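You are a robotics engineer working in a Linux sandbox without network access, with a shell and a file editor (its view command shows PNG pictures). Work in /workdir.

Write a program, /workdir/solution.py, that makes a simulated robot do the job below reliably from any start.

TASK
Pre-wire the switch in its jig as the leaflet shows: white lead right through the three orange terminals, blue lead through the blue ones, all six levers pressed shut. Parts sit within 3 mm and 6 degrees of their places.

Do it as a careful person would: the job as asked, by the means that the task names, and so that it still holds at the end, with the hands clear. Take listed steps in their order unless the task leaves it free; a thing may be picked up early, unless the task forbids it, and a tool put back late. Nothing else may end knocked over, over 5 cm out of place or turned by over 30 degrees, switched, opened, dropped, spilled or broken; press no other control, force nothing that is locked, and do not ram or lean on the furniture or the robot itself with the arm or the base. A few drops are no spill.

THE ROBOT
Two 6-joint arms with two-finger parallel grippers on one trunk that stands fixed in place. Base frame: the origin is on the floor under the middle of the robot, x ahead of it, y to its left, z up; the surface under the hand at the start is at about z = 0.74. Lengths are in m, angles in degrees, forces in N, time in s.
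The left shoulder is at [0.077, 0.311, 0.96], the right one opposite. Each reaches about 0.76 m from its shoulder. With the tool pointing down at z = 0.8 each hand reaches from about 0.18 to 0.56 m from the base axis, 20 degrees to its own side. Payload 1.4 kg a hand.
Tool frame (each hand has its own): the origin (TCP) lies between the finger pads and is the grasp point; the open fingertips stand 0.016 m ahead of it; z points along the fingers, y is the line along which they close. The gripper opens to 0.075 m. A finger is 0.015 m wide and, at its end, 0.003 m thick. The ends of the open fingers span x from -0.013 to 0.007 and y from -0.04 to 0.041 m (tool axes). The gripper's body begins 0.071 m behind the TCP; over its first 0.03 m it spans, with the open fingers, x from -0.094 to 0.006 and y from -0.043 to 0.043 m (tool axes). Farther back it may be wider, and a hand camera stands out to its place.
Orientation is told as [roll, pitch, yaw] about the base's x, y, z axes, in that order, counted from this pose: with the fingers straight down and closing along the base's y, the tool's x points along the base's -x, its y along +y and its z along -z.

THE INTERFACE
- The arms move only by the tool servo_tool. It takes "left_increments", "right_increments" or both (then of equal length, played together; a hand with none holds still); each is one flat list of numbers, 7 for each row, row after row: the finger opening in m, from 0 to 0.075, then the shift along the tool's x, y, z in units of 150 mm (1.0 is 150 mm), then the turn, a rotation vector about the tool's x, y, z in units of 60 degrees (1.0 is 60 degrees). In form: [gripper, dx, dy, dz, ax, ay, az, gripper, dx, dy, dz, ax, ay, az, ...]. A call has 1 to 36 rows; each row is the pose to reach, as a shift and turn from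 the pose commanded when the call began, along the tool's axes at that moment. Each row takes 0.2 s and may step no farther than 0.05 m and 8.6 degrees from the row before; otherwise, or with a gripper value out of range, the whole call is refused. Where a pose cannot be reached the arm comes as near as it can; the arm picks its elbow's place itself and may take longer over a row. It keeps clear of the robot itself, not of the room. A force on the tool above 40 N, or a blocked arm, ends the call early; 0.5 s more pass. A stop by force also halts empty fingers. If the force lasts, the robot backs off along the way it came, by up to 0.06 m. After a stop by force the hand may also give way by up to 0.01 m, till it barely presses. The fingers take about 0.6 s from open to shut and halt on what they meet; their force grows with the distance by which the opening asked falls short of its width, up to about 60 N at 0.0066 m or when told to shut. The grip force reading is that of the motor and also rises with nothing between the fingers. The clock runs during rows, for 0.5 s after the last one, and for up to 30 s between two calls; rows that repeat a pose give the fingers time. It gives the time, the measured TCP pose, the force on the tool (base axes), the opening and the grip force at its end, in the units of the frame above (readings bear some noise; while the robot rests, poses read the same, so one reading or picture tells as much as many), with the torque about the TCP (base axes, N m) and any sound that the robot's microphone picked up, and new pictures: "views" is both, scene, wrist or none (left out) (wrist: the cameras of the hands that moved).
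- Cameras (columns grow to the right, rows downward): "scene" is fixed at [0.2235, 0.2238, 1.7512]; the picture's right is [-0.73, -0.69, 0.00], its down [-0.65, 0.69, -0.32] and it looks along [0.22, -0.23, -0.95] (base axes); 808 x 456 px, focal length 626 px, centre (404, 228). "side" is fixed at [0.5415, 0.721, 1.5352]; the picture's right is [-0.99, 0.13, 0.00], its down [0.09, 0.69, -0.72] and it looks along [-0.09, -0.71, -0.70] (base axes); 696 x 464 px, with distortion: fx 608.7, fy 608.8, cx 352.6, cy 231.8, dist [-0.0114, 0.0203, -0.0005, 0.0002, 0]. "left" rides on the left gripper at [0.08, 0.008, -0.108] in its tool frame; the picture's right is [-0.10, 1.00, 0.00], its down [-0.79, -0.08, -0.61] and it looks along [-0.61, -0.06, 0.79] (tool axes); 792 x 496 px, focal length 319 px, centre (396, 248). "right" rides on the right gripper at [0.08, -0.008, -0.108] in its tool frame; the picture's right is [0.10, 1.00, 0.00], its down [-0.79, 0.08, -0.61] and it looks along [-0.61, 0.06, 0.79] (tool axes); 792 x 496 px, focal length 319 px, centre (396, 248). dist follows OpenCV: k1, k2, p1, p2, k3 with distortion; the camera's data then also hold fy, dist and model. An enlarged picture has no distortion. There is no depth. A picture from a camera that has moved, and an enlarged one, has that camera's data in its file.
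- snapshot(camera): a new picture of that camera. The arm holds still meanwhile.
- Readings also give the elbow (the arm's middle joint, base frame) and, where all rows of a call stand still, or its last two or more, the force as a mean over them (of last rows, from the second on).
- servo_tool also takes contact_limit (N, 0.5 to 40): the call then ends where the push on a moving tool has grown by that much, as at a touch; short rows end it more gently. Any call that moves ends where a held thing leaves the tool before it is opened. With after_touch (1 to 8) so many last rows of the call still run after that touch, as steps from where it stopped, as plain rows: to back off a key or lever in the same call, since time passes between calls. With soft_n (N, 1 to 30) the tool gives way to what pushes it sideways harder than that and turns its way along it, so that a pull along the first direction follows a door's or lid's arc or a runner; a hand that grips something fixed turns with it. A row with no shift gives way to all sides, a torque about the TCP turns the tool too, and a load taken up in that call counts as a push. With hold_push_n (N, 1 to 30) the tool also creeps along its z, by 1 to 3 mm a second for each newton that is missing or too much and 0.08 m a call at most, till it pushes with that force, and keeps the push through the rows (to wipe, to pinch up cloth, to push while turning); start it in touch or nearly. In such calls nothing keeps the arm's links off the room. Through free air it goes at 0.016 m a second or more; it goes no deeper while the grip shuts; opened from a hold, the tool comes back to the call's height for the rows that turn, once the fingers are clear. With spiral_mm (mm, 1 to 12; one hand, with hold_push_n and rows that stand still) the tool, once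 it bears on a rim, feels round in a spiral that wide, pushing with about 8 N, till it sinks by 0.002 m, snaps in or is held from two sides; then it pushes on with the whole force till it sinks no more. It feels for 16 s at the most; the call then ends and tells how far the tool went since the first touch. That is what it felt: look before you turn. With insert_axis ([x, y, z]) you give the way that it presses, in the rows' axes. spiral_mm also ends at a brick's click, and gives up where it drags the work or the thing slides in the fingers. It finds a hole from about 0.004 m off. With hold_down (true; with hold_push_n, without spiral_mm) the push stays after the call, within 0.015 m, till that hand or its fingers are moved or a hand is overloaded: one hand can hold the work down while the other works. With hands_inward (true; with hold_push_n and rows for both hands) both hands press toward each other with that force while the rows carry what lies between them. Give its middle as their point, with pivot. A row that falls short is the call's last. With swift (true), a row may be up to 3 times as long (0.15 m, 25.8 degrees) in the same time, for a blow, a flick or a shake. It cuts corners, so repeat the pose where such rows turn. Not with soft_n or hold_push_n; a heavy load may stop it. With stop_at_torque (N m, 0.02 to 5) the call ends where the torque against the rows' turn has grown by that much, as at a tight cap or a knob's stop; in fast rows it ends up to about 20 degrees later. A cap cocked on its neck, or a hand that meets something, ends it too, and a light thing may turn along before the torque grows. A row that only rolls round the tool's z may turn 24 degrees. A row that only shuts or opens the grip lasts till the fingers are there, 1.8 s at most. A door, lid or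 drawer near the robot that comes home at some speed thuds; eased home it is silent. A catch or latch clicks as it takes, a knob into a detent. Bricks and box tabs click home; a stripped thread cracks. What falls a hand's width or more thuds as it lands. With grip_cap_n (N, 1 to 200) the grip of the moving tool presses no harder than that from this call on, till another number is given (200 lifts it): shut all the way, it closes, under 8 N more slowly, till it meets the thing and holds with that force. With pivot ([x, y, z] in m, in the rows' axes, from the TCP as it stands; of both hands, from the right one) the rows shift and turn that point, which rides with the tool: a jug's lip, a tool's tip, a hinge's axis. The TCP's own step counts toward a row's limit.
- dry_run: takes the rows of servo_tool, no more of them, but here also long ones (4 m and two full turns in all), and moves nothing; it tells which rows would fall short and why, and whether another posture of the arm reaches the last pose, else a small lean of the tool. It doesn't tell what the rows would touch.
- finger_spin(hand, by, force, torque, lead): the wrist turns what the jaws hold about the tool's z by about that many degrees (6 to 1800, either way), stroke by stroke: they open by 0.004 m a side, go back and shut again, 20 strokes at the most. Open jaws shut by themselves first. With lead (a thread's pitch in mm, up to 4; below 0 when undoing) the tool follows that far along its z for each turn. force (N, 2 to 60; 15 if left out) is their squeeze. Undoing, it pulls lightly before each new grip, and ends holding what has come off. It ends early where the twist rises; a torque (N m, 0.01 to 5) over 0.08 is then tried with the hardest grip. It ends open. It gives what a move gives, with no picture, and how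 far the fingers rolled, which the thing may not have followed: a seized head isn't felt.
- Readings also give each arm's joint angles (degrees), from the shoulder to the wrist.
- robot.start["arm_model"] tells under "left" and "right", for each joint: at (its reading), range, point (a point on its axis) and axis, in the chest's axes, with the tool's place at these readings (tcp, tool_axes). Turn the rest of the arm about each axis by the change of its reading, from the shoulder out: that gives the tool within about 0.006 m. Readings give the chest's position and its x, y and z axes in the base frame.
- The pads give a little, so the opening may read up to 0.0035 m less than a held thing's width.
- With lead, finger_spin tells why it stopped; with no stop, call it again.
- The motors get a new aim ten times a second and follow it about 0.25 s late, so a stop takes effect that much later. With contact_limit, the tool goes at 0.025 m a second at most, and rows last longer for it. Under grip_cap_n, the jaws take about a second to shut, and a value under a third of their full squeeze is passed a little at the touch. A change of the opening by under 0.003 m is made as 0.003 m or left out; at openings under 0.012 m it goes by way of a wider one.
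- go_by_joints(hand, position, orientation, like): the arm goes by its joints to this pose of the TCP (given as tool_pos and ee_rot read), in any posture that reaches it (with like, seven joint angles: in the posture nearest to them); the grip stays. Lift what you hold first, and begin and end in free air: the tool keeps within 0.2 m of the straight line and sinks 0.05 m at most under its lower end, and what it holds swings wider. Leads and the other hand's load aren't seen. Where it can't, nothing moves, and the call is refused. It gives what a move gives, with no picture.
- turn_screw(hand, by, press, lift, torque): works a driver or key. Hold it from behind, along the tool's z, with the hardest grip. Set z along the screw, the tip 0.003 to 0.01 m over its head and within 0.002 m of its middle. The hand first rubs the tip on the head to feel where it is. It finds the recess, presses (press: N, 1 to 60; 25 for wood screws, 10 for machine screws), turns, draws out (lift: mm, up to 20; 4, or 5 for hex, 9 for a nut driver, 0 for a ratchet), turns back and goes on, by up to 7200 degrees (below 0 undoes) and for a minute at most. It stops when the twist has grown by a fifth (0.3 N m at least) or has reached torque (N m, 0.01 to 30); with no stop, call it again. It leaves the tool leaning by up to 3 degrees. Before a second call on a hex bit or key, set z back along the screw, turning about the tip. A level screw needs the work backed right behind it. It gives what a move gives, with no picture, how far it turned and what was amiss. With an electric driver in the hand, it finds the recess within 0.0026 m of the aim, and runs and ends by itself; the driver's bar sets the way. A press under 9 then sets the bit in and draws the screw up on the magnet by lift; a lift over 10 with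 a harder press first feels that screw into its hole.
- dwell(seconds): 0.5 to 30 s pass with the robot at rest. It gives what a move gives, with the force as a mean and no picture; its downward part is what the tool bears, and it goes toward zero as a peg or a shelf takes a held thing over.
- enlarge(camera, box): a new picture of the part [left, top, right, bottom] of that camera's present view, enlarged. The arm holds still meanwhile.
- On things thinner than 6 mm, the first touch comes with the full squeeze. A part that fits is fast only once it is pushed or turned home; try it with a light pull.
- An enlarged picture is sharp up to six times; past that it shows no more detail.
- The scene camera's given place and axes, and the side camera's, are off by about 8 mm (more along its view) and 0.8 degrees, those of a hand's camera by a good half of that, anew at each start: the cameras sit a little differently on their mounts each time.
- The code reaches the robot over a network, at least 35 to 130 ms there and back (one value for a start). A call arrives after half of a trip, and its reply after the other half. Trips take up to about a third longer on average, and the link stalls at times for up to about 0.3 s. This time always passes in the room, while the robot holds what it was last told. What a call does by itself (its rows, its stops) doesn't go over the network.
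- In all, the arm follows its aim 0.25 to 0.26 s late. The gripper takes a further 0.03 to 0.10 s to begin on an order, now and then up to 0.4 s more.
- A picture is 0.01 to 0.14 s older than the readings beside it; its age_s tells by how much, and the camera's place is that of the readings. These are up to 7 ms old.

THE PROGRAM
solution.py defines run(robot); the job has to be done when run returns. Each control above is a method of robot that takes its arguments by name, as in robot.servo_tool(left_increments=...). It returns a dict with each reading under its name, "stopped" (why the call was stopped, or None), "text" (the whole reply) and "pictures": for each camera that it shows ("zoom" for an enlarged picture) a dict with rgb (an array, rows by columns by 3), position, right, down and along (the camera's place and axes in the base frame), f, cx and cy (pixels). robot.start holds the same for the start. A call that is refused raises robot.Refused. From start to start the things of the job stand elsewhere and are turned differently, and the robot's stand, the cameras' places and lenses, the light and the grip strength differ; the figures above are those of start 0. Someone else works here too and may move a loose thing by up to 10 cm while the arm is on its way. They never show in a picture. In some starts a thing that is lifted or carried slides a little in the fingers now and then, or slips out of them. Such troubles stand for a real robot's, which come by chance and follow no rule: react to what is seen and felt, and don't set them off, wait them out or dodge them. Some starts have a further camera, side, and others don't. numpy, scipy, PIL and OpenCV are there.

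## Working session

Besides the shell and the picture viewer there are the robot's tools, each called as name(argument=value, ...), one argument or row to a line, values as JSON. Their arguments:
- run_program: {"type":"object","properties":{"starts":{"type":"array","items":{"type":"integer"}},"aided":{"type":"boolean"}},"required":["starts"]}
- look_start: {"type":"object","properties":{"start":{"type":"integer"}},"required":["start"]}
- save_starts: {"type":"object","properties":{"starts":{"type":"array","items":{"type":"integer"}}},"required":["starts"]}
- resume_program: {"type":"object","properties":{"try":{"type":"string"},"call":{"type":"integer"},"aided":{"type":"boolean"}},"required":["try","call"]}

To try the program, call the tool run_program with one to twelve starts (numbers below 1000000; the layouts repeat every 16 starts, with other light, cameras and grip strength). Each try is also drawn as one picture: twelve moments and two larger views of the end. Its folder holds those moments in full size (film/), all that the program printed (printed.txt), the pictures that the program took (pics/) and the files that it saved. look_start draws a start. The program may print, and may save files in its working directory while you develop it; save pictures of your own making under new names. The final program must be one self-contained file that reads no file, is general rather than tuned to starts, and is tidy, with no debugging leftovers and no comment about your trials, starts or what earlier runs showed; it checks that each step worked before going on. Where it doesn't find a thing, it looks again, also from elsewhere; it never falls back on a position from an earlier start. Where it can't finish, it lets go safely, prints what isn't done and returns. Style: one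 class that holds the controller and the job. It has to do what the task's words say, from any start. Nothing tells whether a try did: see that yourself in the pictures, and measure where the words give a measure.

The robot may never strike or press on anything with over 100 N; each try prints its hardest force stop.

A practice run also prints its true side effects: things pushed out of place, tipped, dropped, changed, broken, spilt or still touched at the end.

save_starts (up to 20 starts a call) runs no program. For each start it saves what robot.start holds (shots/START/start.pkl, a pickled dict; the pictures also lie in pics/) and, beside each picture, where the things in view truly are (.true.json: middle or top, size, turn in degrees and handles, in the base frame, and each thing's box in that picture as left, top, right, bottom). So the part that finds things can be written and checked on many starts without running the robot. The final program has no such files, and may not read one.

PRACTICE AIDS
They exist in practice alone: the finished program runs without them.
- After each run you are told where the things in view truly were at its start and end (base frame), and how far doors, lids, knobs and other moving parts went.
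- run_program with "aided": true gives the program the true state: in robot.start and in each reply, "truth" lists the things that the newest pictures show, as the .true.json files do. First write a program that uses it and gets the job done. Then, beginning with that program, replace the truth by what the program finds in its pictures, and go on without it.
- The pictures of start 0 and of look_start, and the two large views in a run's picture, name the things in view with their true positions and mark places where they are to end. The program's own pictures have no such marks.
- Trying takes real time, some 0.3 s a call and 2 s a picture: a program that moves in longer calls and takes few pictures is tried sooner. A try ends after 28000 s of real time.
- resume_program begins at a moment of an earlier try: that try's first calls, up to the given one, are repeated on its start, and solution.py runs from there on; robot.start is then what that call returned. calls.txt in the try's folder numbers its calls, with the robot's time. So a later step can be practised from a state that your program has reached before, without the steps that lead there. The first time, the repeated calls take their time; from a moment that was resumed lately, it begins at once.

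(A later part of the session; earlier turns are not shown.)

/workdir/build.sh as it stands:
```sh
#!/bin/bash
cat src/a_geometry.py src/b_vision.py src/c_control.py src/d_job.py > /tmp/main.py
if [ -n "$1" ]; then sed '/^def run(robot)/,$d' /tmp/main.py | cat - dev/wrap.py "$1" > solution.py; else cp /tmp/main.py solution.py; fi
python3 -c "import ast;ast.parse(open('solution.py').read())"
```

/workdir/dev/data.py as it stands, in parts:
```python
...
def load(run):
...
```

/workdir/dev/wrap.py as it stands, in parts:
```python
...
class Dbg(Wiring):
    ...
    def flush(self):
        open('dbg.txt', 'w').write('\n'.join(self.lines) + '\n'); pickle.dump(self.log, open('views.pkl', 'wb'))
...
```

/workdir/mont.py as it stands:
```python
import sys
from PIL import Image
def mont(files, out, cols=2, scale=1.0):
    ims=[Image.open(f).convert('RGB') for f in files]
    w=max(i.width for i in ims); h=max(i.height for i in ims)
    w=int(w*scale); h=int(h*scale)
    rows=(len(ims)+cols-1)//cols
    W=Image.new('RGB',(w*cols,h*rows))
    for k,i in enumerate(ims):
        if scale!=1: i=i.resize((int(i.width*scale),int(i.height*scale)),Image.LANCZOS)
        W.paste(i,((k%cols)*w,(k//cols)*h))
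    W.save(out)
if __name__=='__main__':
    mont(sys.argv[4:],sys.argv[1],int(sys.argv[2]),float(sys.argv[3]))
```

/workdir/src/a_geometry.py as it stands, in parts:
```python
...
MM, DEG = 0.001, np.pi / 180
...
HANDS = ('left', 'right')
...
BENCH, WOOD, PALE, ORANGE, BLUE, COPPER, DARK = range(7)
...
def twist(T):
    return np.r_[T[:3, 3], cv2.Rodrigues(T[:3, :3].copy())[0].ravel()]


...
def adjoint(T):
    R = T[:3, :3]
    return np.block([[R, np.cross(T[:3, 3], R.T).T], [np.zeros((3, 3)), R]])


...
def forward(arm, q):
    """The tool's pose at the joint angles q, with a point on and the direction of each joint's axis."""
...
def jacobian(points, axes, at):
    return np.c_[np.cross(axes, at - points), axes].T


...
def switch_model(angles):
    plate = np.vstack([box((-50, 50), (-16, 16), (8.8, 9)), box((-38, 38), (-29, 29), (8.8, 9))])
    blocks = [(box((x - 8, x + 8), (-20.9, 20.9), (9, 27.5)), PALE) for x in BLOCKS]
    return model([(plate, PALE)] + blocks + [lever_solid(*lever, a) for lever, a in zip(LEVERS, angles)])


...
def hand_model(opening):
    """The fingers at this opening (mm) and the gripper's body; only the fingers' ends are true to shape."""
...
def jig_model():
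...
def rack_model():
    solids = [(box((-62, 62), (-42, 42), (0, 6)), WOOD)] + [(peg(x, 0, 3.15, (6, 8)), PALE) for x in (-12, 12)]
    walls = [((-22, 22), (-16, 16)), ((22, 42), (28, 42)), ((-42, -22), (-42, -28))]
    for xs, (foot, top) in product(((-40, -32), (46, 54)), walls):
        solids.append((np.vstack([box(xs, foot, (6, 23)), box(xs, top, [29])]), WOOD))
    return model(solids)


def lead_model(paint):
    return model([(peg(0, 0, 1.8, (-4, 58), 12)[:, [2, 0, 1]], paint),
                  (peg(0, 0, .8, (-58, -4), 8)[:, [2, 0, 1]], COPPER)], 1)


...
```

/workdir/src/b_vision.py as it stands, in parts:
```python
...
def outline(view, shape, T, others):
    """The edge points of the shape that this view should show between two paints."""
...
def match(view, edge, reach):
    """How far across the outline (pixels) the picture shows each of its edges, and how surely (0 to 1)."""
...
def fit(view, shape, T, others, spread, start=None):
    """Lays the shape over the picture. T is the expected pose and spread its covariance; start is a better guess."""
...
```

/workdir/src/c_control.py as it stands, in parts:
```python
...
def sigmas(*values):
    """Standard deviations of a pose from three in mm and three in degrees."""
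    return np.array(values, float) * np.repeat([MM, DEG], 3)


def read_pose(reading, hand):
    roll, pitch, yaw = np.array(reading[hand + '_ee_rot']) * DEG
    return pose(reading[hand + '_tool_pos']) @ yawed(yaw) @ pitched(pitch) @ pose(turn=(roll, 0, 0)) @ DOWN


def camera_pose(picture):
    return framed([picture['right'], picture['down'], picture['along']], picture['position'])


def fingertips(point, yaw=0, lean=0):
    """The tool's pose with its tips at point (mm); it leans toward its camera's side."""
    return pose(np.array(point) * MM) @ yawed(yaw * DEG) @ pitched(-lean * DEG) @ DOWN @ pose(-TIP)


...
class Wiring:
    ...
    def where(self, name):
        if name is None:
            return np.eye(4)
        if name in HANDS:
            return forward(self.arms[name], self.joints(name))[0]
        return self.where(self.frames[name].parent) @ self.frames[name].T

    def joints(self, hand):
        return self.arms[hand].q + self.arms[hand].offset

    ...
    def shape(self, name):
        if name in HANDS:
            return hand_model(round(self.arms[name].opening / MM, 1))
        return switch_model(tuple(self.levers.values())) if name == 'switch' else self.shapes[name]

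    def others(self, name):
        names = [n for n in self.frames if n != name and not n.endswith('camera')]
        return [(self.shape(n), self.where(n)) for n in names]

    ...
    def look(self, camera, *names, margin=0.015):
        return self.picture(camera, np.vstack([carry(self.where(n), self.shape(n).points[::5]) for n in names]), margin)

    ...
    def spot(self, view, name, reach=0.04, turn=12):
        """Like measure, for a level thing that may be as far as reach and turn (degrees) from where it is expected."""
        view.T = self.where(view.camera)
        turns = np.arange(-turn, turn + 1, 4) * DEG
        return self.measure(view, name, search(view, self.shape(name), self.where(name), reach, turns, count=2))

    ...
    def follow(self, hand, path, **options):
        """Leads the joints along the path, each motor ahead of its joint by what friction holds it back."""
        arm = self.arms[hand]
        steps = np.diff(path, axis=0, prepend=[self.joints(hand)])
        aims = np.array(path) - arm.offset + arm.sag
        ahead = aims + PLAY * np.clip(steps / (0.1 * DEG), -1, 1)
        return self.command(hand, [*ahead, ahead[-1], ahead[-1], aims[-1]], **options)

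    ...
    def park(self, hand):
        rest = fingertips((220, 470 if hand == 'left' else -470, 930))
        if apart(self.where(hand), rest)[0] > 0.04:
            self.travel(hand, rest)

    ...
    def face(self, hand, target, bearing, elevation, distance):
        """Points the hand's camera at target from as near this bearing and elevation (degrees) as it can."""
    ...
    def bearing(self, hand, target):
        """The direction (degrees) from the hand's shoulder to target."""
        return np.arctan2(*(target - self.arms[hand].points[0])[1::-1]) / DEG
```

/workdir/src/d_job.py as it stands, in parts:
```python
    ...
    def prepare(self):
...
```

```bash
cd /workdir; cat runs/013_start12/dbg.txt runs/013_start0/dbg.txt | cut -c1-220
```

```text
   2.4   follow left 6 to [222. 470. 946.] err [-0.3  0.2  1.4] dq [ 0.09  0.45 -0.66  0.74  0.3   0.29] F [0.5, 0.1, 0.4] w 75.0 
   3.4 v1 left camera left OK share 1.00 n 211 inn [-3.16  3.9   3.57  0.01  0.12 -0.28] sig [4.06 4.09 4.03 0.37 0.37 0.37] chi 1.7
   6.9   follow right 11 to [ 222. -470.  946.] err [1.3 1.9 2. ] dq [ 0.48 -0.22 -0.26  0.34  0.02  0.68] F [-0.4, -0.8, -0.3] w 75.0 
   7.9 v2 right camera right OK share 1.00 n 211 inn [ 5.73 -0.13 -4.98 -0.04 -0.1  -0.  ] sig [4.06 4.09 4.03 0.37 0.37 0.37] chi 1.9
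   7.9 v4 scene camera jig OK share 0.99 n 516 inn [ 1.59  0.9  -4.5   0.09  0.67 -0.43] sig [34.17 34.25 12.15  0.83  0.83 10.03] chi 0.9
   7.9 v5 scene camera rack OK share 0.70 n 307 inn [ 6.58 22.98  0.75  0.09  0.25 -0.5 ] sig [32.01 32.68  1.72  0.59  0.52 10.03] chi 0.9
   7.9 v6 scene camera switch OK share 0.82 n 385 inn [-5.11 -0.85 -0.67 -0.13  0.3  -0.81] sig [31.32 31.39  1.91  0.42  0.39 10.03] chi 0.9
  16.0   follow left 24 to [431.46 -28.14 876.68] err [-0.67 -4.05  0.92] dq [ 0.34 -0.32  0.41 -0.79 -0.29 -0.46] F [-0.6, 0.6, 0.2] w 75.0 
  16.0 v7 left camera jig OK share 0.97 n 495 inn [-2.44 -1.37  2.16  0.54 -1.74  1.16] sig [22.85 22.53 21.77  2.94  2.77  2.96] chi 1.8
  22.7   follow left 24 to [222. 470. 946.] err [2.01 1.   0.04] dq [ 0.3   0.49 -0.46 -0.07  0.4   0.74] F [1.3, -0.2, 0.3] w 75.0 
  28.4   follow right 20 to [407.99 -81.98 883.  ] err [-4.49 -1.72  2.  ] dq [-0.06 -0.88  0.91  0.26 -0.62 -0.62] F [-3.0, -0.9, -0.4] w 75.0 
  28.4 v8 right camera jig OK share 0.98 n 528 inn [ 8.06  9.55 -6.84 -1.03 -4.23  2.62] sig [21.65 22.15 19.69  3.15  2.54  2.95] chi 3.7
  34.3   follow right 20 to [ 222. -470.  946.] err [ 4.88 -0.86 -1.59] dq [ 0.4   0.88 -0.55 -0.52 -0.07  1.  ] F [0.6, -0.9, 0.8] w 75.0 
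  34.3 TELL switch [464.64 144.09 754.08] yaw 89.8 truth ([0.46, 0.137, 0.754], 90.0, 0)
  34.3 plan 5.75 left [ -2.   0.  29. 180.  -0.  -0.] [320.   0. 740.   0.   0. 135.] 0.5770387649536133
  41.5   follow left 19 to [464.58 142.19 859.07] err [-2.01 -2.84  0.65] dq [ 0.23 -0.14  0.01  0.15 -0.55  0.38] F [-0.1, -0.1, -0.1] w 75.0 
  41.5 v9 left camera switch OK share 0.85 n 390 inn [ 2.71  2.02  0.54 -0.37  0.05 -0.3 ] sig [3.25 4.16 2.28 0.6  0.54 2.05] chi 1.5
  43.8   follow left 5 to [461.63 143.17 809.14] err [-1.53 -0.35  0.16] dq [ 0.08 -0.25  0.39 -0.07 -0.15 -0.08] F [0.0, -0.7, -0.6] w 75.0 
  43.8 v10 left camera switch OK share 0.81 n 369 inn [-0.67  0.43 -0.07 -0.03  0.02  0.01] sig [0.68 0.75 0.68 0.25 0.24 0.23] chi 1.3
  46.3   follow left 6 to [461.57 142.68 769.13] err [-0.32 -0.24  1.16] dq [ 0.   -0.3   0.25 -0.07 -0.13 -0.14] F [0.1, 0.2, 0.5] w 75.0 
  48.6   ease left 1 to [461.57 142.68 769.13] err [-0.54  0.06 -2.94] dq [ 0.07  0.47 -0.1  -0.12  0.14  0.22] F [-0.2, -0.3, 0.2] w 75.0 
  51.0   ease left 1 to [461.56 142.69 769.13] err [-2.04  0.82 -2.61] dq [ 0.01  0.36  0.01  0.22 -0.05 -0.05] F [1.1, -0.8, -1.5] w 75.0 
  53.4   ease left 1 to [461.56 142.69 769.14] err [-2.13  1.02 -1.72] dq [-0.03  0.1   0.27  0.09 -0.09 -0.08] F [0.3, -0.1, -0.3] w 75.0 
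  55.7   ease left 1 to [461.57 142.68 769.14] err [-2.31  0.31 -2.23] dq [ 0.06  0.    0.57 -0.34 -0.08  0.11] F [-0.7, -0.7, -0.5] w 75.0 
  58.1   ease left 1 to [461.56 142.69 769.14] err [ 0.37  0.17 -0.54] dq [-0.02  0.09 -0.02 -0.09  0.05 -0.07] F [-0.3, 0.2, -1.2] w 75.0 
  62.4   follow left 5 to [462.24 142.56 818.78] err [ 0.29 -1.18 -0.28] dq [ 0.12  0.19 -0.27  0.08  0.    0.02] F [1.1, -0.3, -1.1] w 41.6 
  62.4 v11 left camera switch OK share 0.61 n 250 inn [ 0.22 -0.76  0.32 -0.28  0.33  0.12] sig [1.87 1.87 1.46 2.02 2.01 2.02] chi 0.5
  62.4 pick True [-0.5   0.04  0.69  0.13  0.26  0.16] 0.0416 55.9
  62.4 TELL switch [462.36 143.7  803.93] yaw 89.7 truth ([0.461, 0.137, 0.803], 90.0, 0)
  66.7   follow left 15 to [320.48  -2.91 803.47] err [-1.2   0.57  3.05] dq [ 0.07 -0.66  0.43  0.1  -0.15 -0.56] F [-0.8, 1.3, -1.1] w 41.6 
  69.1   ease left 1 to [320.47  -2.9  803.46] err [0.18 0.11 0.71] dq [-0.11 -0.19  0.15 -0.1  -0.25 -0.24] F [-0.1, -0.6, -0.5] w 41.6 
  69.1 v12 left camera jig OK share 0.71 n 249 inn [ 4.6  -2.18 -1.25 -0.55 -0.29 -0.39] sig [3.08 2.29 1.96 0.38 0.39 0.45] chi 2.3
  69.1 v12 left camera switch OK share 0.74 n 305 inn [-0.02  0.04 -0.28  0.11 -0.67 -0.09] sig [1.03 1.03 1.04 2.01 2.02 2.02] chi 0.4
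  72.5   ease left 5 to [318.12  -3.91 786.96] err [ 1.42 -0.7   7.17] dq [-0.05 -1.2   0.26  0.12  0.06 -0.09] F [-0.9, 1.1, -0.1] w 41.6 
  75.0   ease left 2 to [318.12  -3.91 786.96] err [ 1.25 -2.18  2.58] dq [ 0.15 -0.23 -0.32  0.05  0.24  0.11] F [-1.0, 1.6, -0.6] w 41.6 
  77.4   ease left 1 to [318.13  -3.92 786.96] err [-1.13  0.59 -4.26] dq [-0.01  0.63 -0.01 -0.16 -0.16  0.06] F [1.1, 0.0, -0.8] w 41.6 
  79.9   ease left 2 to [318.13  -3.92 786.96] err [-1.54  1.97 -3.24] dq [ 0.02  0.18  0.56 -0.35  0.15  0.19] F [-0.2, 1.0, -0.8] w 41.6 
  82.5   ease left 2 to [318.13  -3.92 786.96] err [ 0.39 -0.09  0.23] dq [-0.01  0.12 -0.27  0.23  0.08  0.05] F [-0.8, 0.3, -0.7] w 41.6 
  82.5 v13 left camera jig OK share 0.74 n 222 inn [ 0.12  0.07 -0.06 -0.15 -0.01 -0.02] sig [1.16 1.07 1.22 0.26 0.27 0.25] chi 0.7
  82.5 v13 left camera switch OK share 0.78 n 319 inn [-0.24  0.03  0.04  0.03  0.31  0.01] sig [1.04 1.03 1.05 2.02 2.03 2.02] chi 0.3
  85.0   ease left 1 to [317.99  -4.   784.99] err [ 0.68 -0.87  1.64] dq [-0.05 -0.14 -0.18  0.11 -0.16 -0.06] F [0.4, 0.5, -0.4] w 41.6 
  87.4   ease left 1 to [317.99  -4.   784.99] err [-0.28  1.12 -1.51] dq [-0.14  0.12  0.2  -0.14 -0.2  -0.15] F [0.6, -0.6, -0.2] w 41.6 
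  89.8   ease left 1 to [317.99  -4.   784.99] err [-0.25  0.61 -1.62] dq [-0.06  0.22  0.04 -0.07 -0.1  -0.07] F [-0.9, 0.1, -0.5] w 41.6 
  92.1   ease left 1 to [317.99  -4.   784.99] err [-0.22 -0.58 -1.14] dq [ 0.05  0.17 -0.04 -0.15 -0.08 -0.06] F [0.1, -0.6, -0.7] w 41.6 
  94.5   ease left 1 to [317.99  -4.   784.99] err [-0.04  0.12 -1.11] dq [-0.01  0.28 -0.2   0.12  0.   -0.01] F [1.0, -0.6, -0.6] w 41.6 
  97.8   ease left 6 to [317.99  -4.   765.99] err [ 1.89 -2.33  7.22] dq [ 0.04 -0.94 -0.22  0.36  0.1   0.13] F [0.1, -1.5, -0.8] w 41.6 
 101.6   follow left 6 to [319.66  -5.41 843.11] err [ 0.87 -0.86  1.4 ] dq [ 0.01 -0.22 -0.02 -0.16  0.03 -0.09] F [0.7, -0.4, -0.8] w 75.0 
 101.6 v14 left camera jig OK share 0.89 n 384 inn [ 0.52 -0.01  0.03 -0.05 -0.09 -0.07] sig [1.6  1.51 1.58 0.28 0.28 0.27] chi 0.6
 101.6 v14 left camera switch OK share 0.92 n 423 inn [-1.24 -1.04 -2.29  0.12 -0.41 -1.28] sig [1.23 1.17 1.19 1.04 1.07 1.04] chi 2.7
 101.6 put True
 101.6 TELL switch [320.58  -5.88 756.61] yaw 134.4 truth ([0.32, -0.009, 0.754], 133.0, 0)
 101.6 in jig [ -41.33 -156.95    2.08    0.38    0.17 -136.43]
 101.6 plan 0.75 right [  2.21  -0.    28.97 178.46  -0.   -23.49] [478.2  -44.91 757.95  -0.23   0.13 -89.14] 0.03628802299499512
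 108.1   follow left 23 to [222. 470. 946.] err [2.25 1.21 4.97] dq [ 0.44 -0.14 -1.02  0.56  0.57  0.56] F [1.9, 1.0, 0.5] w 75.0 
 115.2   follow right 22 to [302.72  12.83 858.42] err [-1.79 -1.77  2.74] dq [-0.17 -0.45  0.06  0.57 -0.49 -0.64] F [0.0, 0.4, 0.4] w 75.0 
 115.2 v15 right camera switch OK share 0.85 n 378 inn [-2.03 -1.04  1.7   0.05 -0.19  0.26] sig [3.83 3.94 2.45 0.72 0.59 2.07] chi 1.2
 117.5   follow right 5 to [313.39   3.78 810.37] err [-1.9  -1.42  0.9 ] dq [-0.05 -0.4   0.45  0.09 -0.3  -0.15] F [-1.2, 0.2, -0.2] w 75.0 
 117.5 v16 right camera switch OK share 0.80 n 358 inn [-0.41  0.01  0.44  0.11 -0.09 -0.11] sig [0.67 0.81 0.7  0.25 0.25 0.23] chi 1.3
 120.0   follow right 6 to [321.33  -2.95 771.78] err [-1.18 -0.04  0.46] dq [ 0.   -0.15  0.14  0.06 -0.28 -0.08] F [0.1, -1.1, -0.1] w 75.0 
 122.3   ease right 1 to [321.33  -2.95 771.79] err [-1.35 -1.72 -2.92] dq [-0.02  0.42  0.05  0.12  0.    0.09] F [-0.1, -0.3, -0.6] w 75.0 
 124.7   ease right 1 to [321.32  -2.95 771.8 ] err [-0.26 -0.2  -1.89] dq [ 0.06  0.4  -0.21  0.1   0.11  0.07] F [1.5, 0.7, -0.4] w 75.0 
 127.0   ease right 1 to [321.33  -2.95 771.78] err [-0.47 -0.42 -1.38] dq [ 0.06  0.21  0.01 -0.02  0.11  0.05] F [0.5, 0.8, -0.7] w 75.0 
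 129.4   ease right 1 to [321.33  -2.95 771.79] err [-0.68 -0.12 -1.05] dq [ 0.07  0.09  0.12 -0.16  0.02 -0.09] F [0.4, 0.9, 0.0] w 75.0 
 131.8   ease right 1 to [321.33  -2.95 771.79] err [-0.08  0.38 -0.01] dq [ 0.01 -0.05  0.09 -0.19 -0.07 -0.12] F [0.1, 0.1, -0.5] w 75.0 
 135.9   follow right 5 to [321.15  -2.57 821.74] err [-0.42 -1.25 -0.24] dq [-0.07 -0.07  0.17  0.05  0.   -0.12] F [-0.7, -0.8, -1.6] w 41.6 
 135.9 v17 right camera switch OK share 0.64 n 263 inn [ 0.45 -0.35  0.79 -0.5  -0.11 -0.64] sig [1.82 1.95 1.43 2.02 2.01 2.01] chi 0.7
 135.9 pick True [ 0.22  0.01  0.8   0.29 -0.13 -0.82] 0.0416 55.8
 135.9 TELL switch [322.4   -5.44 806.97] yaw 134.3 truth ([0.319, -0.01, 0.804], 133.0, 0)
 137.5 REPLY stopped in row 4 (right hand): the held thing left the tool; the commanded pose is now the measured one {'stopped in row 4 (right hand)': 'the held thing left the tool; the commanded pose is now the measured
 137.5   follow right 29 to [480.03 -44.98 821.08] err [-158.7    41.44   58.01] dq [ 17.12 -23.11  25.99   5.68  27.16 148.8 ] F [-1.6, -1.0, 0.3] w -2.0 
 170.5   ease right 116 to [480.03 -44.98 821.08] err [-0.27 -1.5   9.24] dq [-0.22 -1.41  0.5   0.46 -0.3  -0.29] F [-0.8, 0.1, -0.1] w -2.0 
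 173.4   ease right 3 to [480.02 -44.99 821.08] err [ 0.56  1.18 -1.16] dq [ 0.17  0.1   0.09 -0.47  0.29  0.26] F [-0.2, -0.8, 0.0] w -2.0 
 173.4 v18 right camera jig OK share 0.98 n 257 inn [-3.07  0.09  2.6   0.15 -0.03  0.29] sig [3.35 3.06 2.55 0.58 0.51 0.56] chi 1.5
 173.4 v18 right camera switch FAIL share 0.01 n 2 inn [ 0.03  0.15 -0.05 -0.14  0.07 -0.08] sig [1.04 1.03 1.04 2.01 2.04 2.01] chi 0.2
 176.9   ease right 4 to [481.46 -43.83 804.06] err [ 1.97  0.39 -1.95] dq [-0.02  0.55 -0.59 -0.09  0.19  0.16] F [-0.9, -0.1, 0.3] w -2.0 
 179.3   ease right 1 to [481.46 -43.83 804.05] err [ 0.54  0.88 -3.65] dq [ 0.08  0.61 -0.3  -0.22  0.07 -0.06] F [-0.9, -0.3, -0.9] w -2.0 
 181.7   ease right 1 to [481.46 -43.83 804.05] err [-0.86  0.09 -3.01] dq [ 0.1   0.53 -0.31  0.18  0.13  0.19] F [-0.4, -0.2, -0.1] w -2.0 
 184.0   ease right 1 to [481.46 -43.83 804.06] err [-1.57 -1.03 -4.72] dq [-0.    0.53  0.08 -0.02  0.03  0.06] F [0.3, 0.3, -0.8] w -2.0 
 186.6   ease right 2 to [481.46 -43.83 804.06] err [-3.32 -1.97 -2.31] dq [-0.08 -0.36  1.2  -0.36 -0.25 -0.1 ] F [0.4, -0.6, -0.1] w -2.0 
 189.2   ease right 2 to [481.46 -43.83 804.06] err [1.75 1.36 2.84] dq [-0.06 -0.22 -0.22 -0.05 -0.3  -0.29] F [-1.1, -0.6, 0.7] w -2.0 
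 189.2 v19 right camera jig OK share 0.96 n 271 inn [-0.89  0.    0.22 -0.   -0.08  0.16] sig [1.12 1.09 1.11 0.36 0.28 0.25] chi 1.1
 189.2 v19 right camera switch FAIL share 0.01 n 2 inn [ 0.12 -0.15 -0.14  0.3  -0.44  0.14] sig [1.44 1.43 1.44 2.84 2.85 2.84] chi 0.3
 191.9   ease right 2 to [481.87 -43.46 802.05] err [ 0.66 -0.06  4.35] dq [-0.09 -0.45 -0.16  0.38 -0.15 -0.14] F [-1.7, -0.6, 0.1] w -2.0 
 194.4   ease right 2 to [481.87 -43.46 802.05] err [2.37 0.53 4.42] dq [-0.14 -0.48 -0.09 -0.12 -0.13  0.01] F [-1.7, -0.3, 0.1] w -2.0 
 197.0   ease right 2 to [481.87 -43.46 802.05] err [0.74 0.64 4.44] dq [ 0.03 -0.49 -0.09  0.18  0.05  0.11] F [-1.3, -0.2, 0.1] w -2.0 
 199.8   ease right 2 to [481.87 -43.46 802.05] err [0.83 0.33 1.84] dq [ 0.03 -0.28  0.11 -0.18  0.14  0.1 ] F [0.7, 0.0, 0.2] w -2.0 
 202.1   ease right 1 to [481.87 -43.46 802.05] err [ 0.83  0.44 -1.99] dq [ 0.07  0.33 -0.15 -0.26  0.22  0.09] F [-1.0, -0.9, -0.2] w -2.0 
 204.5   ease right 1 to [481.87 -43.46 802.05] err [-2.39 -0.85 -7.58] dq [ 0.14  0.72  0.38 -0.4   0.26  0.13] F [-1.1, 0.5, -1.6] w -2.0 
 207.8   ease right 4 to [481.87 -43.46 783.05] err [-0.67 -1.18 -0.53] dq [-0.1   0.25 -0.37  0.59 -0.07 -0.07] F [-0.3, -0.3, 0.0] w -2.0 
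 212.2   follow right 6 to [481.9  -62.51 850.19] err [-2.27 -1.43 -4.5 ] dq [ 0.07  0.21  0.62 -0.18  0.26  0.06] F [-1.1, -1.3, -0.6] w 75.0 
 212.2 v20 right camera jig OK share 0.92 n 400 inn [ 1.44 -0.14 -0.12 -0.18 -0.23 -0.18] sig [1.46 1.5  1.42 0.36 0.27 0.26] chi 1.3
 212.2 v20 right camera switch FAIL share 0.00 n 0 inn [ 0.05  0.07 -0.05 -0.13  0.02 -0.11] sig [1.87 1.86 1.87 3.01 3.03 3.01] chi 0.1
 212.2 put False
 212.2 TELL switch [481.22 -41.43 768.4 ] yaw -88.7 truth ([0.318, -0.006, 0.754], 136.0, 0)
 212.2 in jig [ 0.42 -0.95 14.5  -0.29 -0.02  0.09]
 212.2 left offset [-1.64  0.99 -1.45  2.24  0.93 -0.94] sag [ 0.06 -0.55 -0.42  0.33  0.23  0.05]
 212.2 right offset [-0.05 -0.92  1.56 -3.05 -2.79  1.53] sag [-0.    0.03 -0.45  0.3  -0.09 -0.05]
   2.3   follow left 5 to [222. 470. 946.] err [ 0.7 -0.1  1.4] dq [ 0.22  0.29 -0.55  0.5   0.19  0.32] F [2.0, 0.4, 0.7] w 75.0 
   3.4 v1 left camera left OK share 1.00 n 212 inn [-2.65 -1.81  7.1  -0.17  0.21 -0.04] sig [4.06 4.09 4.03 0.37 0.37 0.37] chi 2.1
   8.1 REPLY None {'the right forearm leant on something, up to 28 N': ''}
   8.1   follow right 16 to [ 222. -470.  946.] err [23.7 20.9  0.5] dq [ 7.59  0.02 -0.22 -0.57  0.15  0.29] F [3.9, 5.1, -0.4] w 75.0 
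   9.1 REPLY None {'the right forearm leant on something, up to 27 N': ''}
   9.1 v2 right camera right OK share 0.66 n 139 inn [ 2.69 -1.95 -1.45  0.02  0.08  0.16] sig [4.06 4.09 4.03 0.37 0.37 0.37] chi 1.0
   9.1 v4 scene camera jig OK share 0.95 n 501 inn [  5.35   4.9  -19.94  -0.02   0.12   0.82] sig [34.37 34.25 12.47  0.83  0.83 10.03] chi 1.7
   9.1 v5 scene camera rack FAIL share 0.12 n 49 inn [10.6  -5.01  0.11 -0.01 -0.02  4.02] sig [32.02 32.16  2.88  0.51  0.49 10.03] chi 0.5
   9.1 v6 scene camera switch OK share 0.77 n 353 inn [-3.77 -3.78  1.38 -0.13  0.68  2.95] sig [32.04 32.03  1.83  0.5   0.49 10.03] chi 1.9
  15.9 REPLY None {'the right forearm leant on something, up to 27 N': ''}
  17.3 REPLY None {'the right forearm leant on something, up to 27 N': ''}
  17.3   follow left 21 to [427.44  67.3  872.96] err [-2.24 -4.6   2.54] dq [ 0.4  -0.5   0.26 -0.27 -0.64  0.24] F [-0.8, 0.8, -0.6] w 75.0 
  17.3 v7 left camera jig OK share 0.99 n 509 inn [-15.87 -11.94  -7.33  -4.25   0.73   0.55] sig [22.79 22.83 19.89  3.12  2.57  2.96] chi 2.3
  22.3 REPLY None {'the right forearm leant on something, up to 28 N': ''}
  23.9 REPLY None {'the right forearm leant on something, up to 27 N': ''}
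  23.9   follow left 22 to [222. 470. 946.] err [2.44 1.4  0.85] dq [ 0.2   0.46 -0.65  0.05  0.18  0.32] F [1.0, 1.0, 0.3] w 75.0 
  28.6 REPLY None {'the right forearm leant on something, up to 25 N': ''}
  30.5   follow right 23 to [436.62  10.75 880.14] err [-2.22  1.45  0.86] dq [ 0.24 -0.45  0.65 -0.29 -0.3  -0.52] F [-0.7, 0.0, -0.5] w 75.0 
  30.5 v8 right camera jig FAIL share 0.46 n 230 inn [-25.45   1.25   5.87   0.7    2.19  -1.88] sig [22.82 21.79 21.92  3.01  2.71  2.96] chi 2.1
  35.4 REPLY None {'the right forearm leant on something, up to 8 N': ''}
  36.6 REPLY stopped in row 3 (right hand): the arm was blocked; the commanded pose is now the measured one {'the right forearm leant on something, up to 15 N': '', 'stops so far': 1, 'stopped in row 3 (right hand)': 'th
  36.6   follow right 24 to [ 222. -470.  946.] err [52.6 24.8  2.7] dq [11.21  4.97 -5.85  0.13  0.2   4.22] F [-1.2, 0.7, -1.1] w 75.0 
  36.6 TELL switch [530.72 209.   754.27] yaw 153.0 truth ([0.519, 0.211, 0.754], 152.0, 0)
  36.6 plan 1.05 left [  -0.     -2.21   28.97 -119.27  119.27   15.7 ] [488.99  46.42 757.73  -0.06   0.11 -89.1 ] 0.017070293426513672
  38.1 REPLY stopped in row 5 (right hand): the arm was blocked (forearm on something outside); the commanded pose is now the measured one {'the right forearm leant on something, up to 22 N': '', 'stops so far': 2, 'stop
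  38.1   follow right 5 to [ 222. -470.  946.] err [45.4 25.   1.8] dq [10.54  3.32 -3.93 -0.38  0.    2.84] F [-0.5, -0.2, -0.3] w 75.0 
  39.2 REPLY None {'stops so far': 2}
  43.8 REPLY None {'stops so far': 2}
  45.3 REPLY None {'stops so far': 2}
  45.3   follow left 21 to [542.04 231.98 856.14] err [-1.06  2.27 -0.78] dq [-0.15  0.25 -0.28  0.5   0.27 -0.02] F [-1.2, -0.3, -1.0] w 75.0 
  45.3 v9 left camera switch OK share 0.76 n 339 inn [-2.64  1.2   1.32 -0.77 -0.42 -0.39] sig [4.12 3.79 2.72 0.61 0.73 2.06] chi 1.8
  47.8 REPLY None {'stops so far': 2}
  47.8   follow left 5 to [540.43 220.62 807.94] err [2.44 1.58 0.6 ] dq [-0.28  0.77 -1.61  0.91 -0.13 -0.  ] F [0.6, 0.8, 0.4] w 75.0 
  47.8 v10 left camera switch FAIL share 0.26 n 109 inn [-0.3   1.14  0.13 -0.08 -0.16 -0.  ] sig [0.74 0.71 0.69 0.25 0.23 0.25] chi 2.0
  47.8 pick False [-220.72 -381.13  854.17 -146.11  -88.89   19.06] 0.075 0.0
  47.8 TELL switch [534.82 209.41 754.33] yaw 152.7 truth ([0.519, 0.211, 0.754], 152.0, 0)
```

View /workdir/runs/013_start0/film.png

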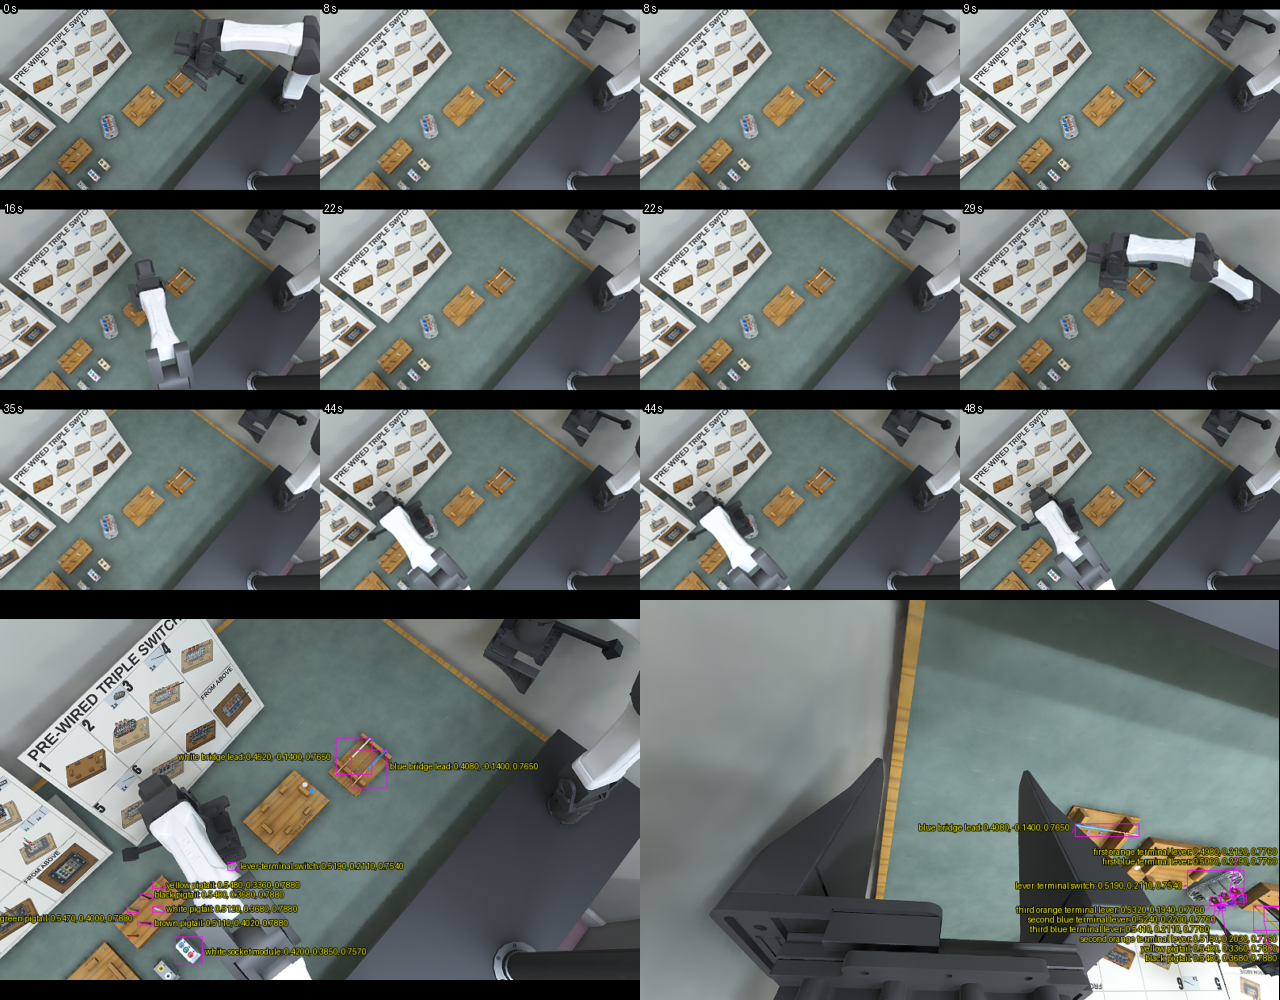

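```bash
cd /workdir && python3 mont.py /tmp/m.png 4 0.5 $(for i in 0 1 2 3 4 5 6 7 8 9 10 11 12 13 14 15; do ls shots/$i/pics/*scene.png; done) && python3 - <<'EOF'
import pickle
for i in range(16):
    s=pickle.load(open(f'/workdir/shots/{i}/start.pkl','rb'))
    print(i,s['left_tool_pos'],s['right_tool_pos'],s['left_elbow'],s['right_elbow'],s['right_joint angles'][0],s['left_joint angles'][0],s['chest position'],list(s['pictures']))
EOF
```

```text
0 [0.2691, 0.4585, 0.9927] [0.3054, -0.1312, 0.9651] [0.1001, 0.3249, 1.2231] [0.131, -0.259, 1.2171] 30.0 -31.9 [-0.0, 0.0, 0.9602] ['scene', 'right', 'left', 'side']
1 [0.2937, 0.4081, 0.9623] [0.3225, -0.2721, 0.9958] [0.1071, 0.318, 1.2218] [0.1139, -0.2949, 1.222] 5.5 -21.1 [0.0002, -0.0, 0.9601] ['scene', 'right', 'left', 'side']
2 [0.3044, 0.3827, 0.9631] [0.2748, -0.2817, 0.963] [0.111, 0.314, 1.2221] [0.0681, -0.2991, 1.224] 3.7 -15.7 [0.0003, -0.0002, 0.9599] ['scene', 'right', 'left', 'side']
3 [0.2662, 0.0514, 0.9958] [0.3247, -0.223, 0.9643] [0.131, 0.2299, 1.2121] [0.124, -0.284, 1.2201] 13.8 44.6 [0.0, -0.0001, 0.9602] ['scene', 'right', 'left', 'side']
4 [0.27, 0.4592, 0.9854] [0.3034, -0.1407, 0.9646] [0.1001, 0.3253, 1.2231] [0.1261, -0.263, 1.2179] 29.3 -32.0 [0.0, -0.0002, 0.9599] ['scene', 'right', 'left', 'side']
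5 [0.2691, 0.0508, 0.9658] [0.2993, -0.1451, 0.9644] [0.1321, 0.2281, 1.211] [0.122, -0.2658, 1.219] 28.4 44.9 [-0.0001, 0.0, 0.96] ['scene', 'right', 'left', 'side']
6 [0.2785, 0.4391, 0.9631] [0.2817, -0.1774, 1.0201] [0.1042, 0.323, 1.2219] [0.0991, -0.282, 1.2231] 24.5 -28.0 [0.0001, -0.0, 0.9599] ['scene', 'right', 'left', 'side']
7 [0.2936, 0.4139, 0.9954] [0.3381, -0.2511, 0.9859] [0.106, 0.319, 1.222] [0.132, -0.2891, 1.219] 8.4 -22.1 [-0.0002, 0.0001, 0.96] ['scene', 'right', 'left', 'side']
8 [0.3381, 0.2069, 0.986] [0.2599, -0.0821, 0.9888] [0.1391, 0.2771, 1.217] [0.1162, -0.25, 1.218] 41.9 16.4 [0.0001, -0.0001, 0.9599] ['scene', 'right', 'left', 'side']
9 [0.2459, 0.4814, 1.0066] [0.2626, -0.0728, 1.0112] [0.0941, 0.3271, 1.2229] [0.122, -0.243, 1.2161] 42.7 -38.1 [0.0, 0.0001, 0.96] ['scene', 'right', 'left', 'side']
10 [0.2785, 0.4373, 0.9631] [0.3034, -0.1356, 0.9639] [0.1041, 0.323, 1.2221] [0.128, -0.261, 1.217] 29.5 -27.5 [-0.0, -0.0001, 0.96] ['scene', 'right', 'left', 'side']
11 [0.324, 0.0861, 0.9649] [0.2985, -0.1478, 0.9643] [0.1599, 0.2299, 1.2029] [0.1198, -0.268, 1.22] 28.1 35.0 [0.0, 0.0001, 0.9601] ['scene', 'right', 'left', 'side']
12 [0.2925, 0.4099, 0.9622] [0.2919, -0.2648, 0.9634] [0.1069, 0.3179, 1.2218] [0.085, -0.297, 1.224] 6.9 -21.5 [0.0, -0.0, 0.96] ['scene', 'right', 'left', 'side']
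13 [0.2931, 0.4075, 0.9671] [0.2194, -0.5084, 0.9626] [0.1068, 0.318, 1.2221] [0.088, -0.3282, 1.223] -45.6 -21.0 [0.0001, -0.0001, 0.9601] ['scene', 'right', 'left', 'side']
14 [0.2817, 0.436, 0.9616] [0.3024, -0.1393, 0.9641] [0.1049, 0.3229, 1.222] [0.126, -0.2639, 1.218] 28.9 -26.9 [-0.0, 0.0, 0.9601] ['scene', 'right', 'left', 'side']
15 [0.2794, 0.4366, 0.9827] [0.2991, -0.1462, 0.9644] [0.101, 0.321, 1.223] [0.1209, -0.2671, 1.219] 28.3 -27.1 [-0.0001, -0.0, 0.9601] ['scene', 'right', 'left', 'side']
```

View /tmp/m.png

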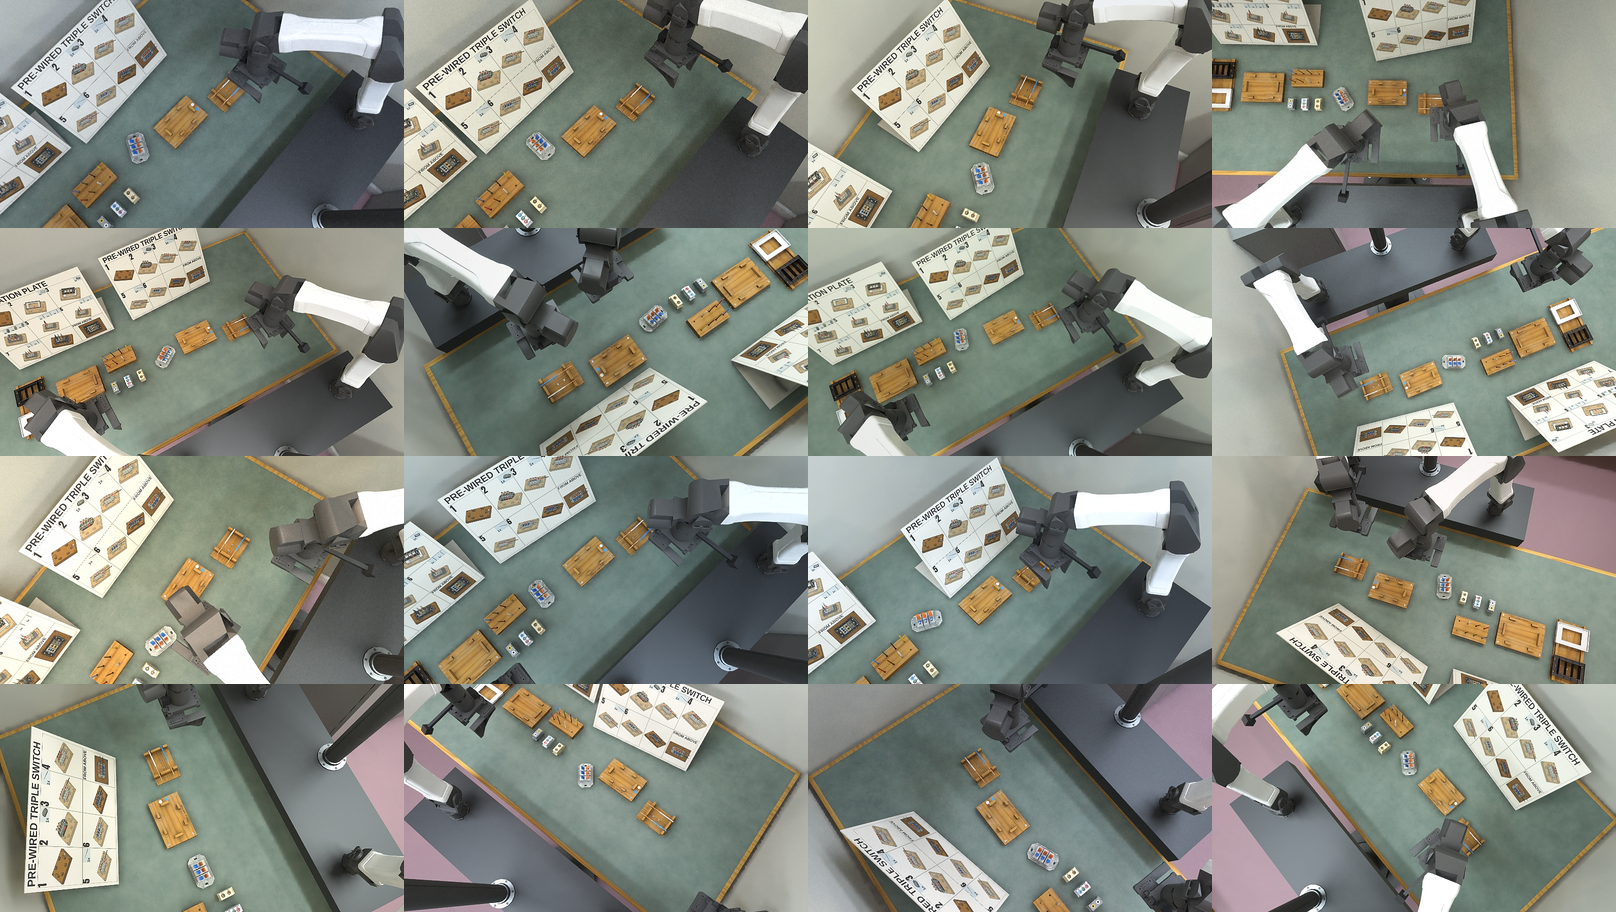

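```bash
cd /workdir && python3 mont.py /tmp/m.png 3 0.65 runs/013_start0/v009.jpg runs/013_start0/v010.jpg runs/013_start12/v010.jpg runs/013_start12/v011.jpg runs/013_start12/v013.jpg runs/013_start12/v019.jpg
```

```text
(no output)
```

View /tmp/m.png

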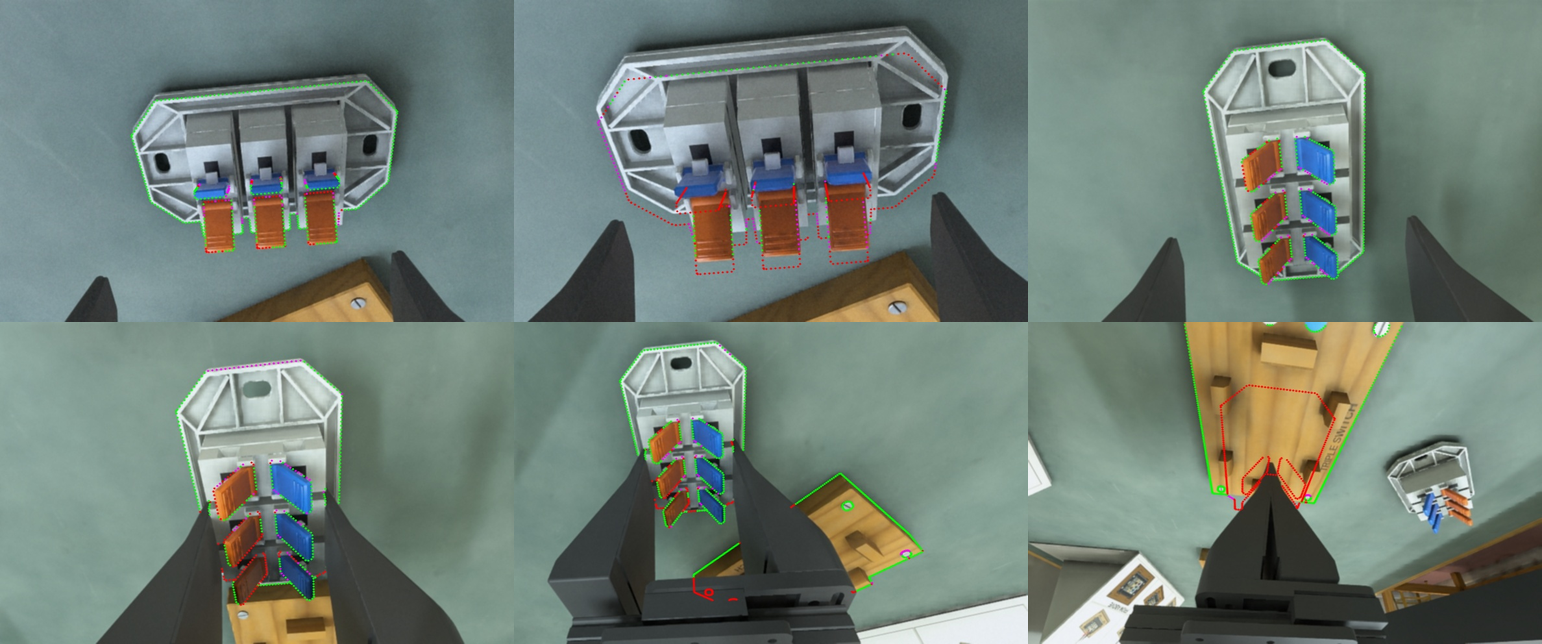

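```bash
cd /workdir && cat > dev/off.py <<'EOF'
import pickle,sys,subprocess
src=''.join(open('/workdir/src/'+f).read() for f in ('a_geometry.py','b_vision.py','c_control.py'))
exec(src)
np.set_printoptions(precision=2,suppress=True,linewidth=200)
U = np.repeat([1000, 1 / DEG], 3)
SH={'jig': jig_model(), 'rack': rack_model(), 'white': lead_model(PALE), 'blue': lead_model(BLUE)}
def load(run): return pickle.load(open(run+'/views.pkl','rb'))
def shp(e,n):
    s=e['before']
    return hand_model(round(s['opening'][n]/MM,1)) if n in HANDS else switch_model(tuple(s['levers'].values())) if n=='switch' else SH[n]
def mkview(e,key='before'):
    rgb=cv2.imdecode(e['png'],1)[:,:,::-1]
    return Record(camera=e['camera'],T=e[key]['T'][e['camera']],bench=e['bench'],f=e['f'],centre=e['centre'],rgb=cv2.GaussianBlur(rgb.astype(np.float32),(0,0),.8),raw=rgb)
def oth(e,key='before'): return [(shp(e,n),T) for n,T in e[key]['T'].items() if n!=e['name'] and not n.endswith('camera')]
def draw(v,shape,T,others,im=None):
    im=v.raw.copy() if im is None else im
    e=outline(v,shape,T,others)
    if len(e.pixels):
        off,w=match(v,e,3)
        for p,o,k in zip(e.pixels,off,w):
            cv2.circle(im, tuple((p * 16).round().astype(int)), 16, (0, 255, 0) if k > .3 and abs(o) < 1.5 else (255, 0, 255) if k > .3 else (255, 0, 0), -1, cv2.LINE_AA, 4)
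    return im
EOF
python3 - <<'EOF'
exec(open('/workdir/dev/off.py').read())
L=load('runs/013_start0')
for e in L:
    if e['n'] in (7,9,10):
        v=mkview(e); T=e['before']['T'][e['name']]
        f=fit(v,shp(e,e['name']),T,oth(e),np.diag(sigmas(5,5,5,3,3,3)**2))
        print(e['n'],f.share,twist(inv(T)@f.T)*U,np.sqrt(np.diag(inv(f.info)))*U, e['before']['q']['left']/DEG, T[:3,3])
EOF
```

```text
7 0.037037037037037035 [ 0.   -1.29 -0.47  0.15  0.33 -0.89] [7.80e+08      nan 1.18e+07      nan 4.56e+07 1.65e+07] [32.73 38.17 76.56 53.76 89.58  1.38] [0.48 0.05 0.74]
9 0.7366071428571429 [-2.63  1.13  1.37 -0.91 -0.46 -0.41] [0.06 0.17 0.21 0.18 0.12 0.15] [   6.49   57.15   47.82   84.17   74.18 -110.14] [0.53 0.21 0.74]
10 0.830952380952381 [-0.66 -2.75 -1.6  -0.23 -0.03  0.18] [0.04 0.11 0.12 0.12 0.09 0.12] [   8.5    58.64   55.3    74.43   74.34 -108.18] [0.53 0.21 0.74]<stdin>:7: RuntimeWarning: invalid value encountered in sqrt
```

```bash
cd /workdir && python3 - <<'EOF'
p='src/c_control.py'; s=open(p).read()
s=s.replace("rest = fingertips((220, 470 if hand == 'left' else -470, 930))","rest = fingertips((240, 450, 930) if hand == 'left' else (265, -300, 930))")
open(p,'w').write(s)
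EOF
cat > dev/x5.py <<'EOF'
def run(robot):
    w = Dbg(robot); rng = np.random.default_rng(1); data = []
    try:
        w.prepare()
        hand = 'right'; arm = w.arms[hand]; jig = w.where('jig')
        w.face(hand, jig[:3, 3], w.bearing(hand, jig[:3, 3]), 60, 0.22); q0 = w.joints(hand)
        w.spot(w.look(hand, 'jig', margin=.03), 'jig', .02)
        for k in range(22):
            s = rng.choice([-1, 1], 6) * rng.uniform(1.5, 3, 6) * DEG * (1 if k < 16 else .4)
            w.follow(hand, [q0 - s * .5, q0 - s]); w.follow(hand, list(np.linspace(q0 - s, q0, 5)[1:]))
            v = w.look(hand, 'jig'); f = fit(v, w.shape('jig'), w.where('jig'), w.others('jig'), np.diag(sigmas(3, 3, 3, 1, 1, 1) ** 2))
            f = fit(v, w.shape('jig'), f.T, w.others('jig'), np.diag(sigmas(1, 1, 1, 1, 1, 1) ** 2))
            T, P, A = forward(arm, w.joints(hand))
            data.append(dict(s=s, dq=w.joints(hand) - q0, share=f.share, d=twist(inv(f.T) @ jig), H=adjoint(inv(jig)) @ jacobian(P, A, np.zeros(3)), J=jacobian(P, A, T[:3, 3]), pic=twist(inv(w.where(hand) @ inv(read_pose(w.reading, hand)) @ camera_pose(w.pic)) @ v.T)))
    finally: pickle.dump(data, open('data.pkl', 'wb')); w.flush()
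EOF
./build.sh dev/x5.py; cat > dev/an5.py <<'EOF'
import sys,pickle,numpy as np
np.set_printoptions(precision=2,suppress=True,linewidth=220)
U=np.repeat([1000,57.3],3)
for run in sys.argv[1:]:
    D=pickle.load(open(run+'/data.pkl','rb')); print(run)
    d=np.array([e['d'] for e in D])*U; S=np.sign([e['s'] for e in D]); H=D[0]['H']*U[:,None]/57.3
    print('raw std',d.std(0),'share',min(e['share'] for e in D), 'pic std',(np.array([e['pic'] for e in D])*U).std(0))
    W=np.array([1,1,1,6,6,6])
    A=np.vstack([np.c_[H*s,np.eye(6)]*W[:,None] for s in S]); x=np.linalg.lstsq(A,(d*W).ravel(),rcond=None)[0]
    r=((d*W).ravel()-A@x).reshape(-1,6)/W
    print('b deg',x[:6],'res std',r.std(0), 'joint res',np.linalg.solve(H,r.T).std(1))
    dq=np.degrees([e['dq'] for e in D])
    for sl in (slice(0,16),slice(16,None)):
      for j in range(6):
        a=dq[sl,j][S[sl,j]>0];b=dq[sl,j][S[sl,j]<0]
        print(j,'up %.2f+-%.2f down %.2f+-%.2f'%(a.mean(),a.std(),b.mean(),b.std()))
EOF
```

```text
(no output)
```

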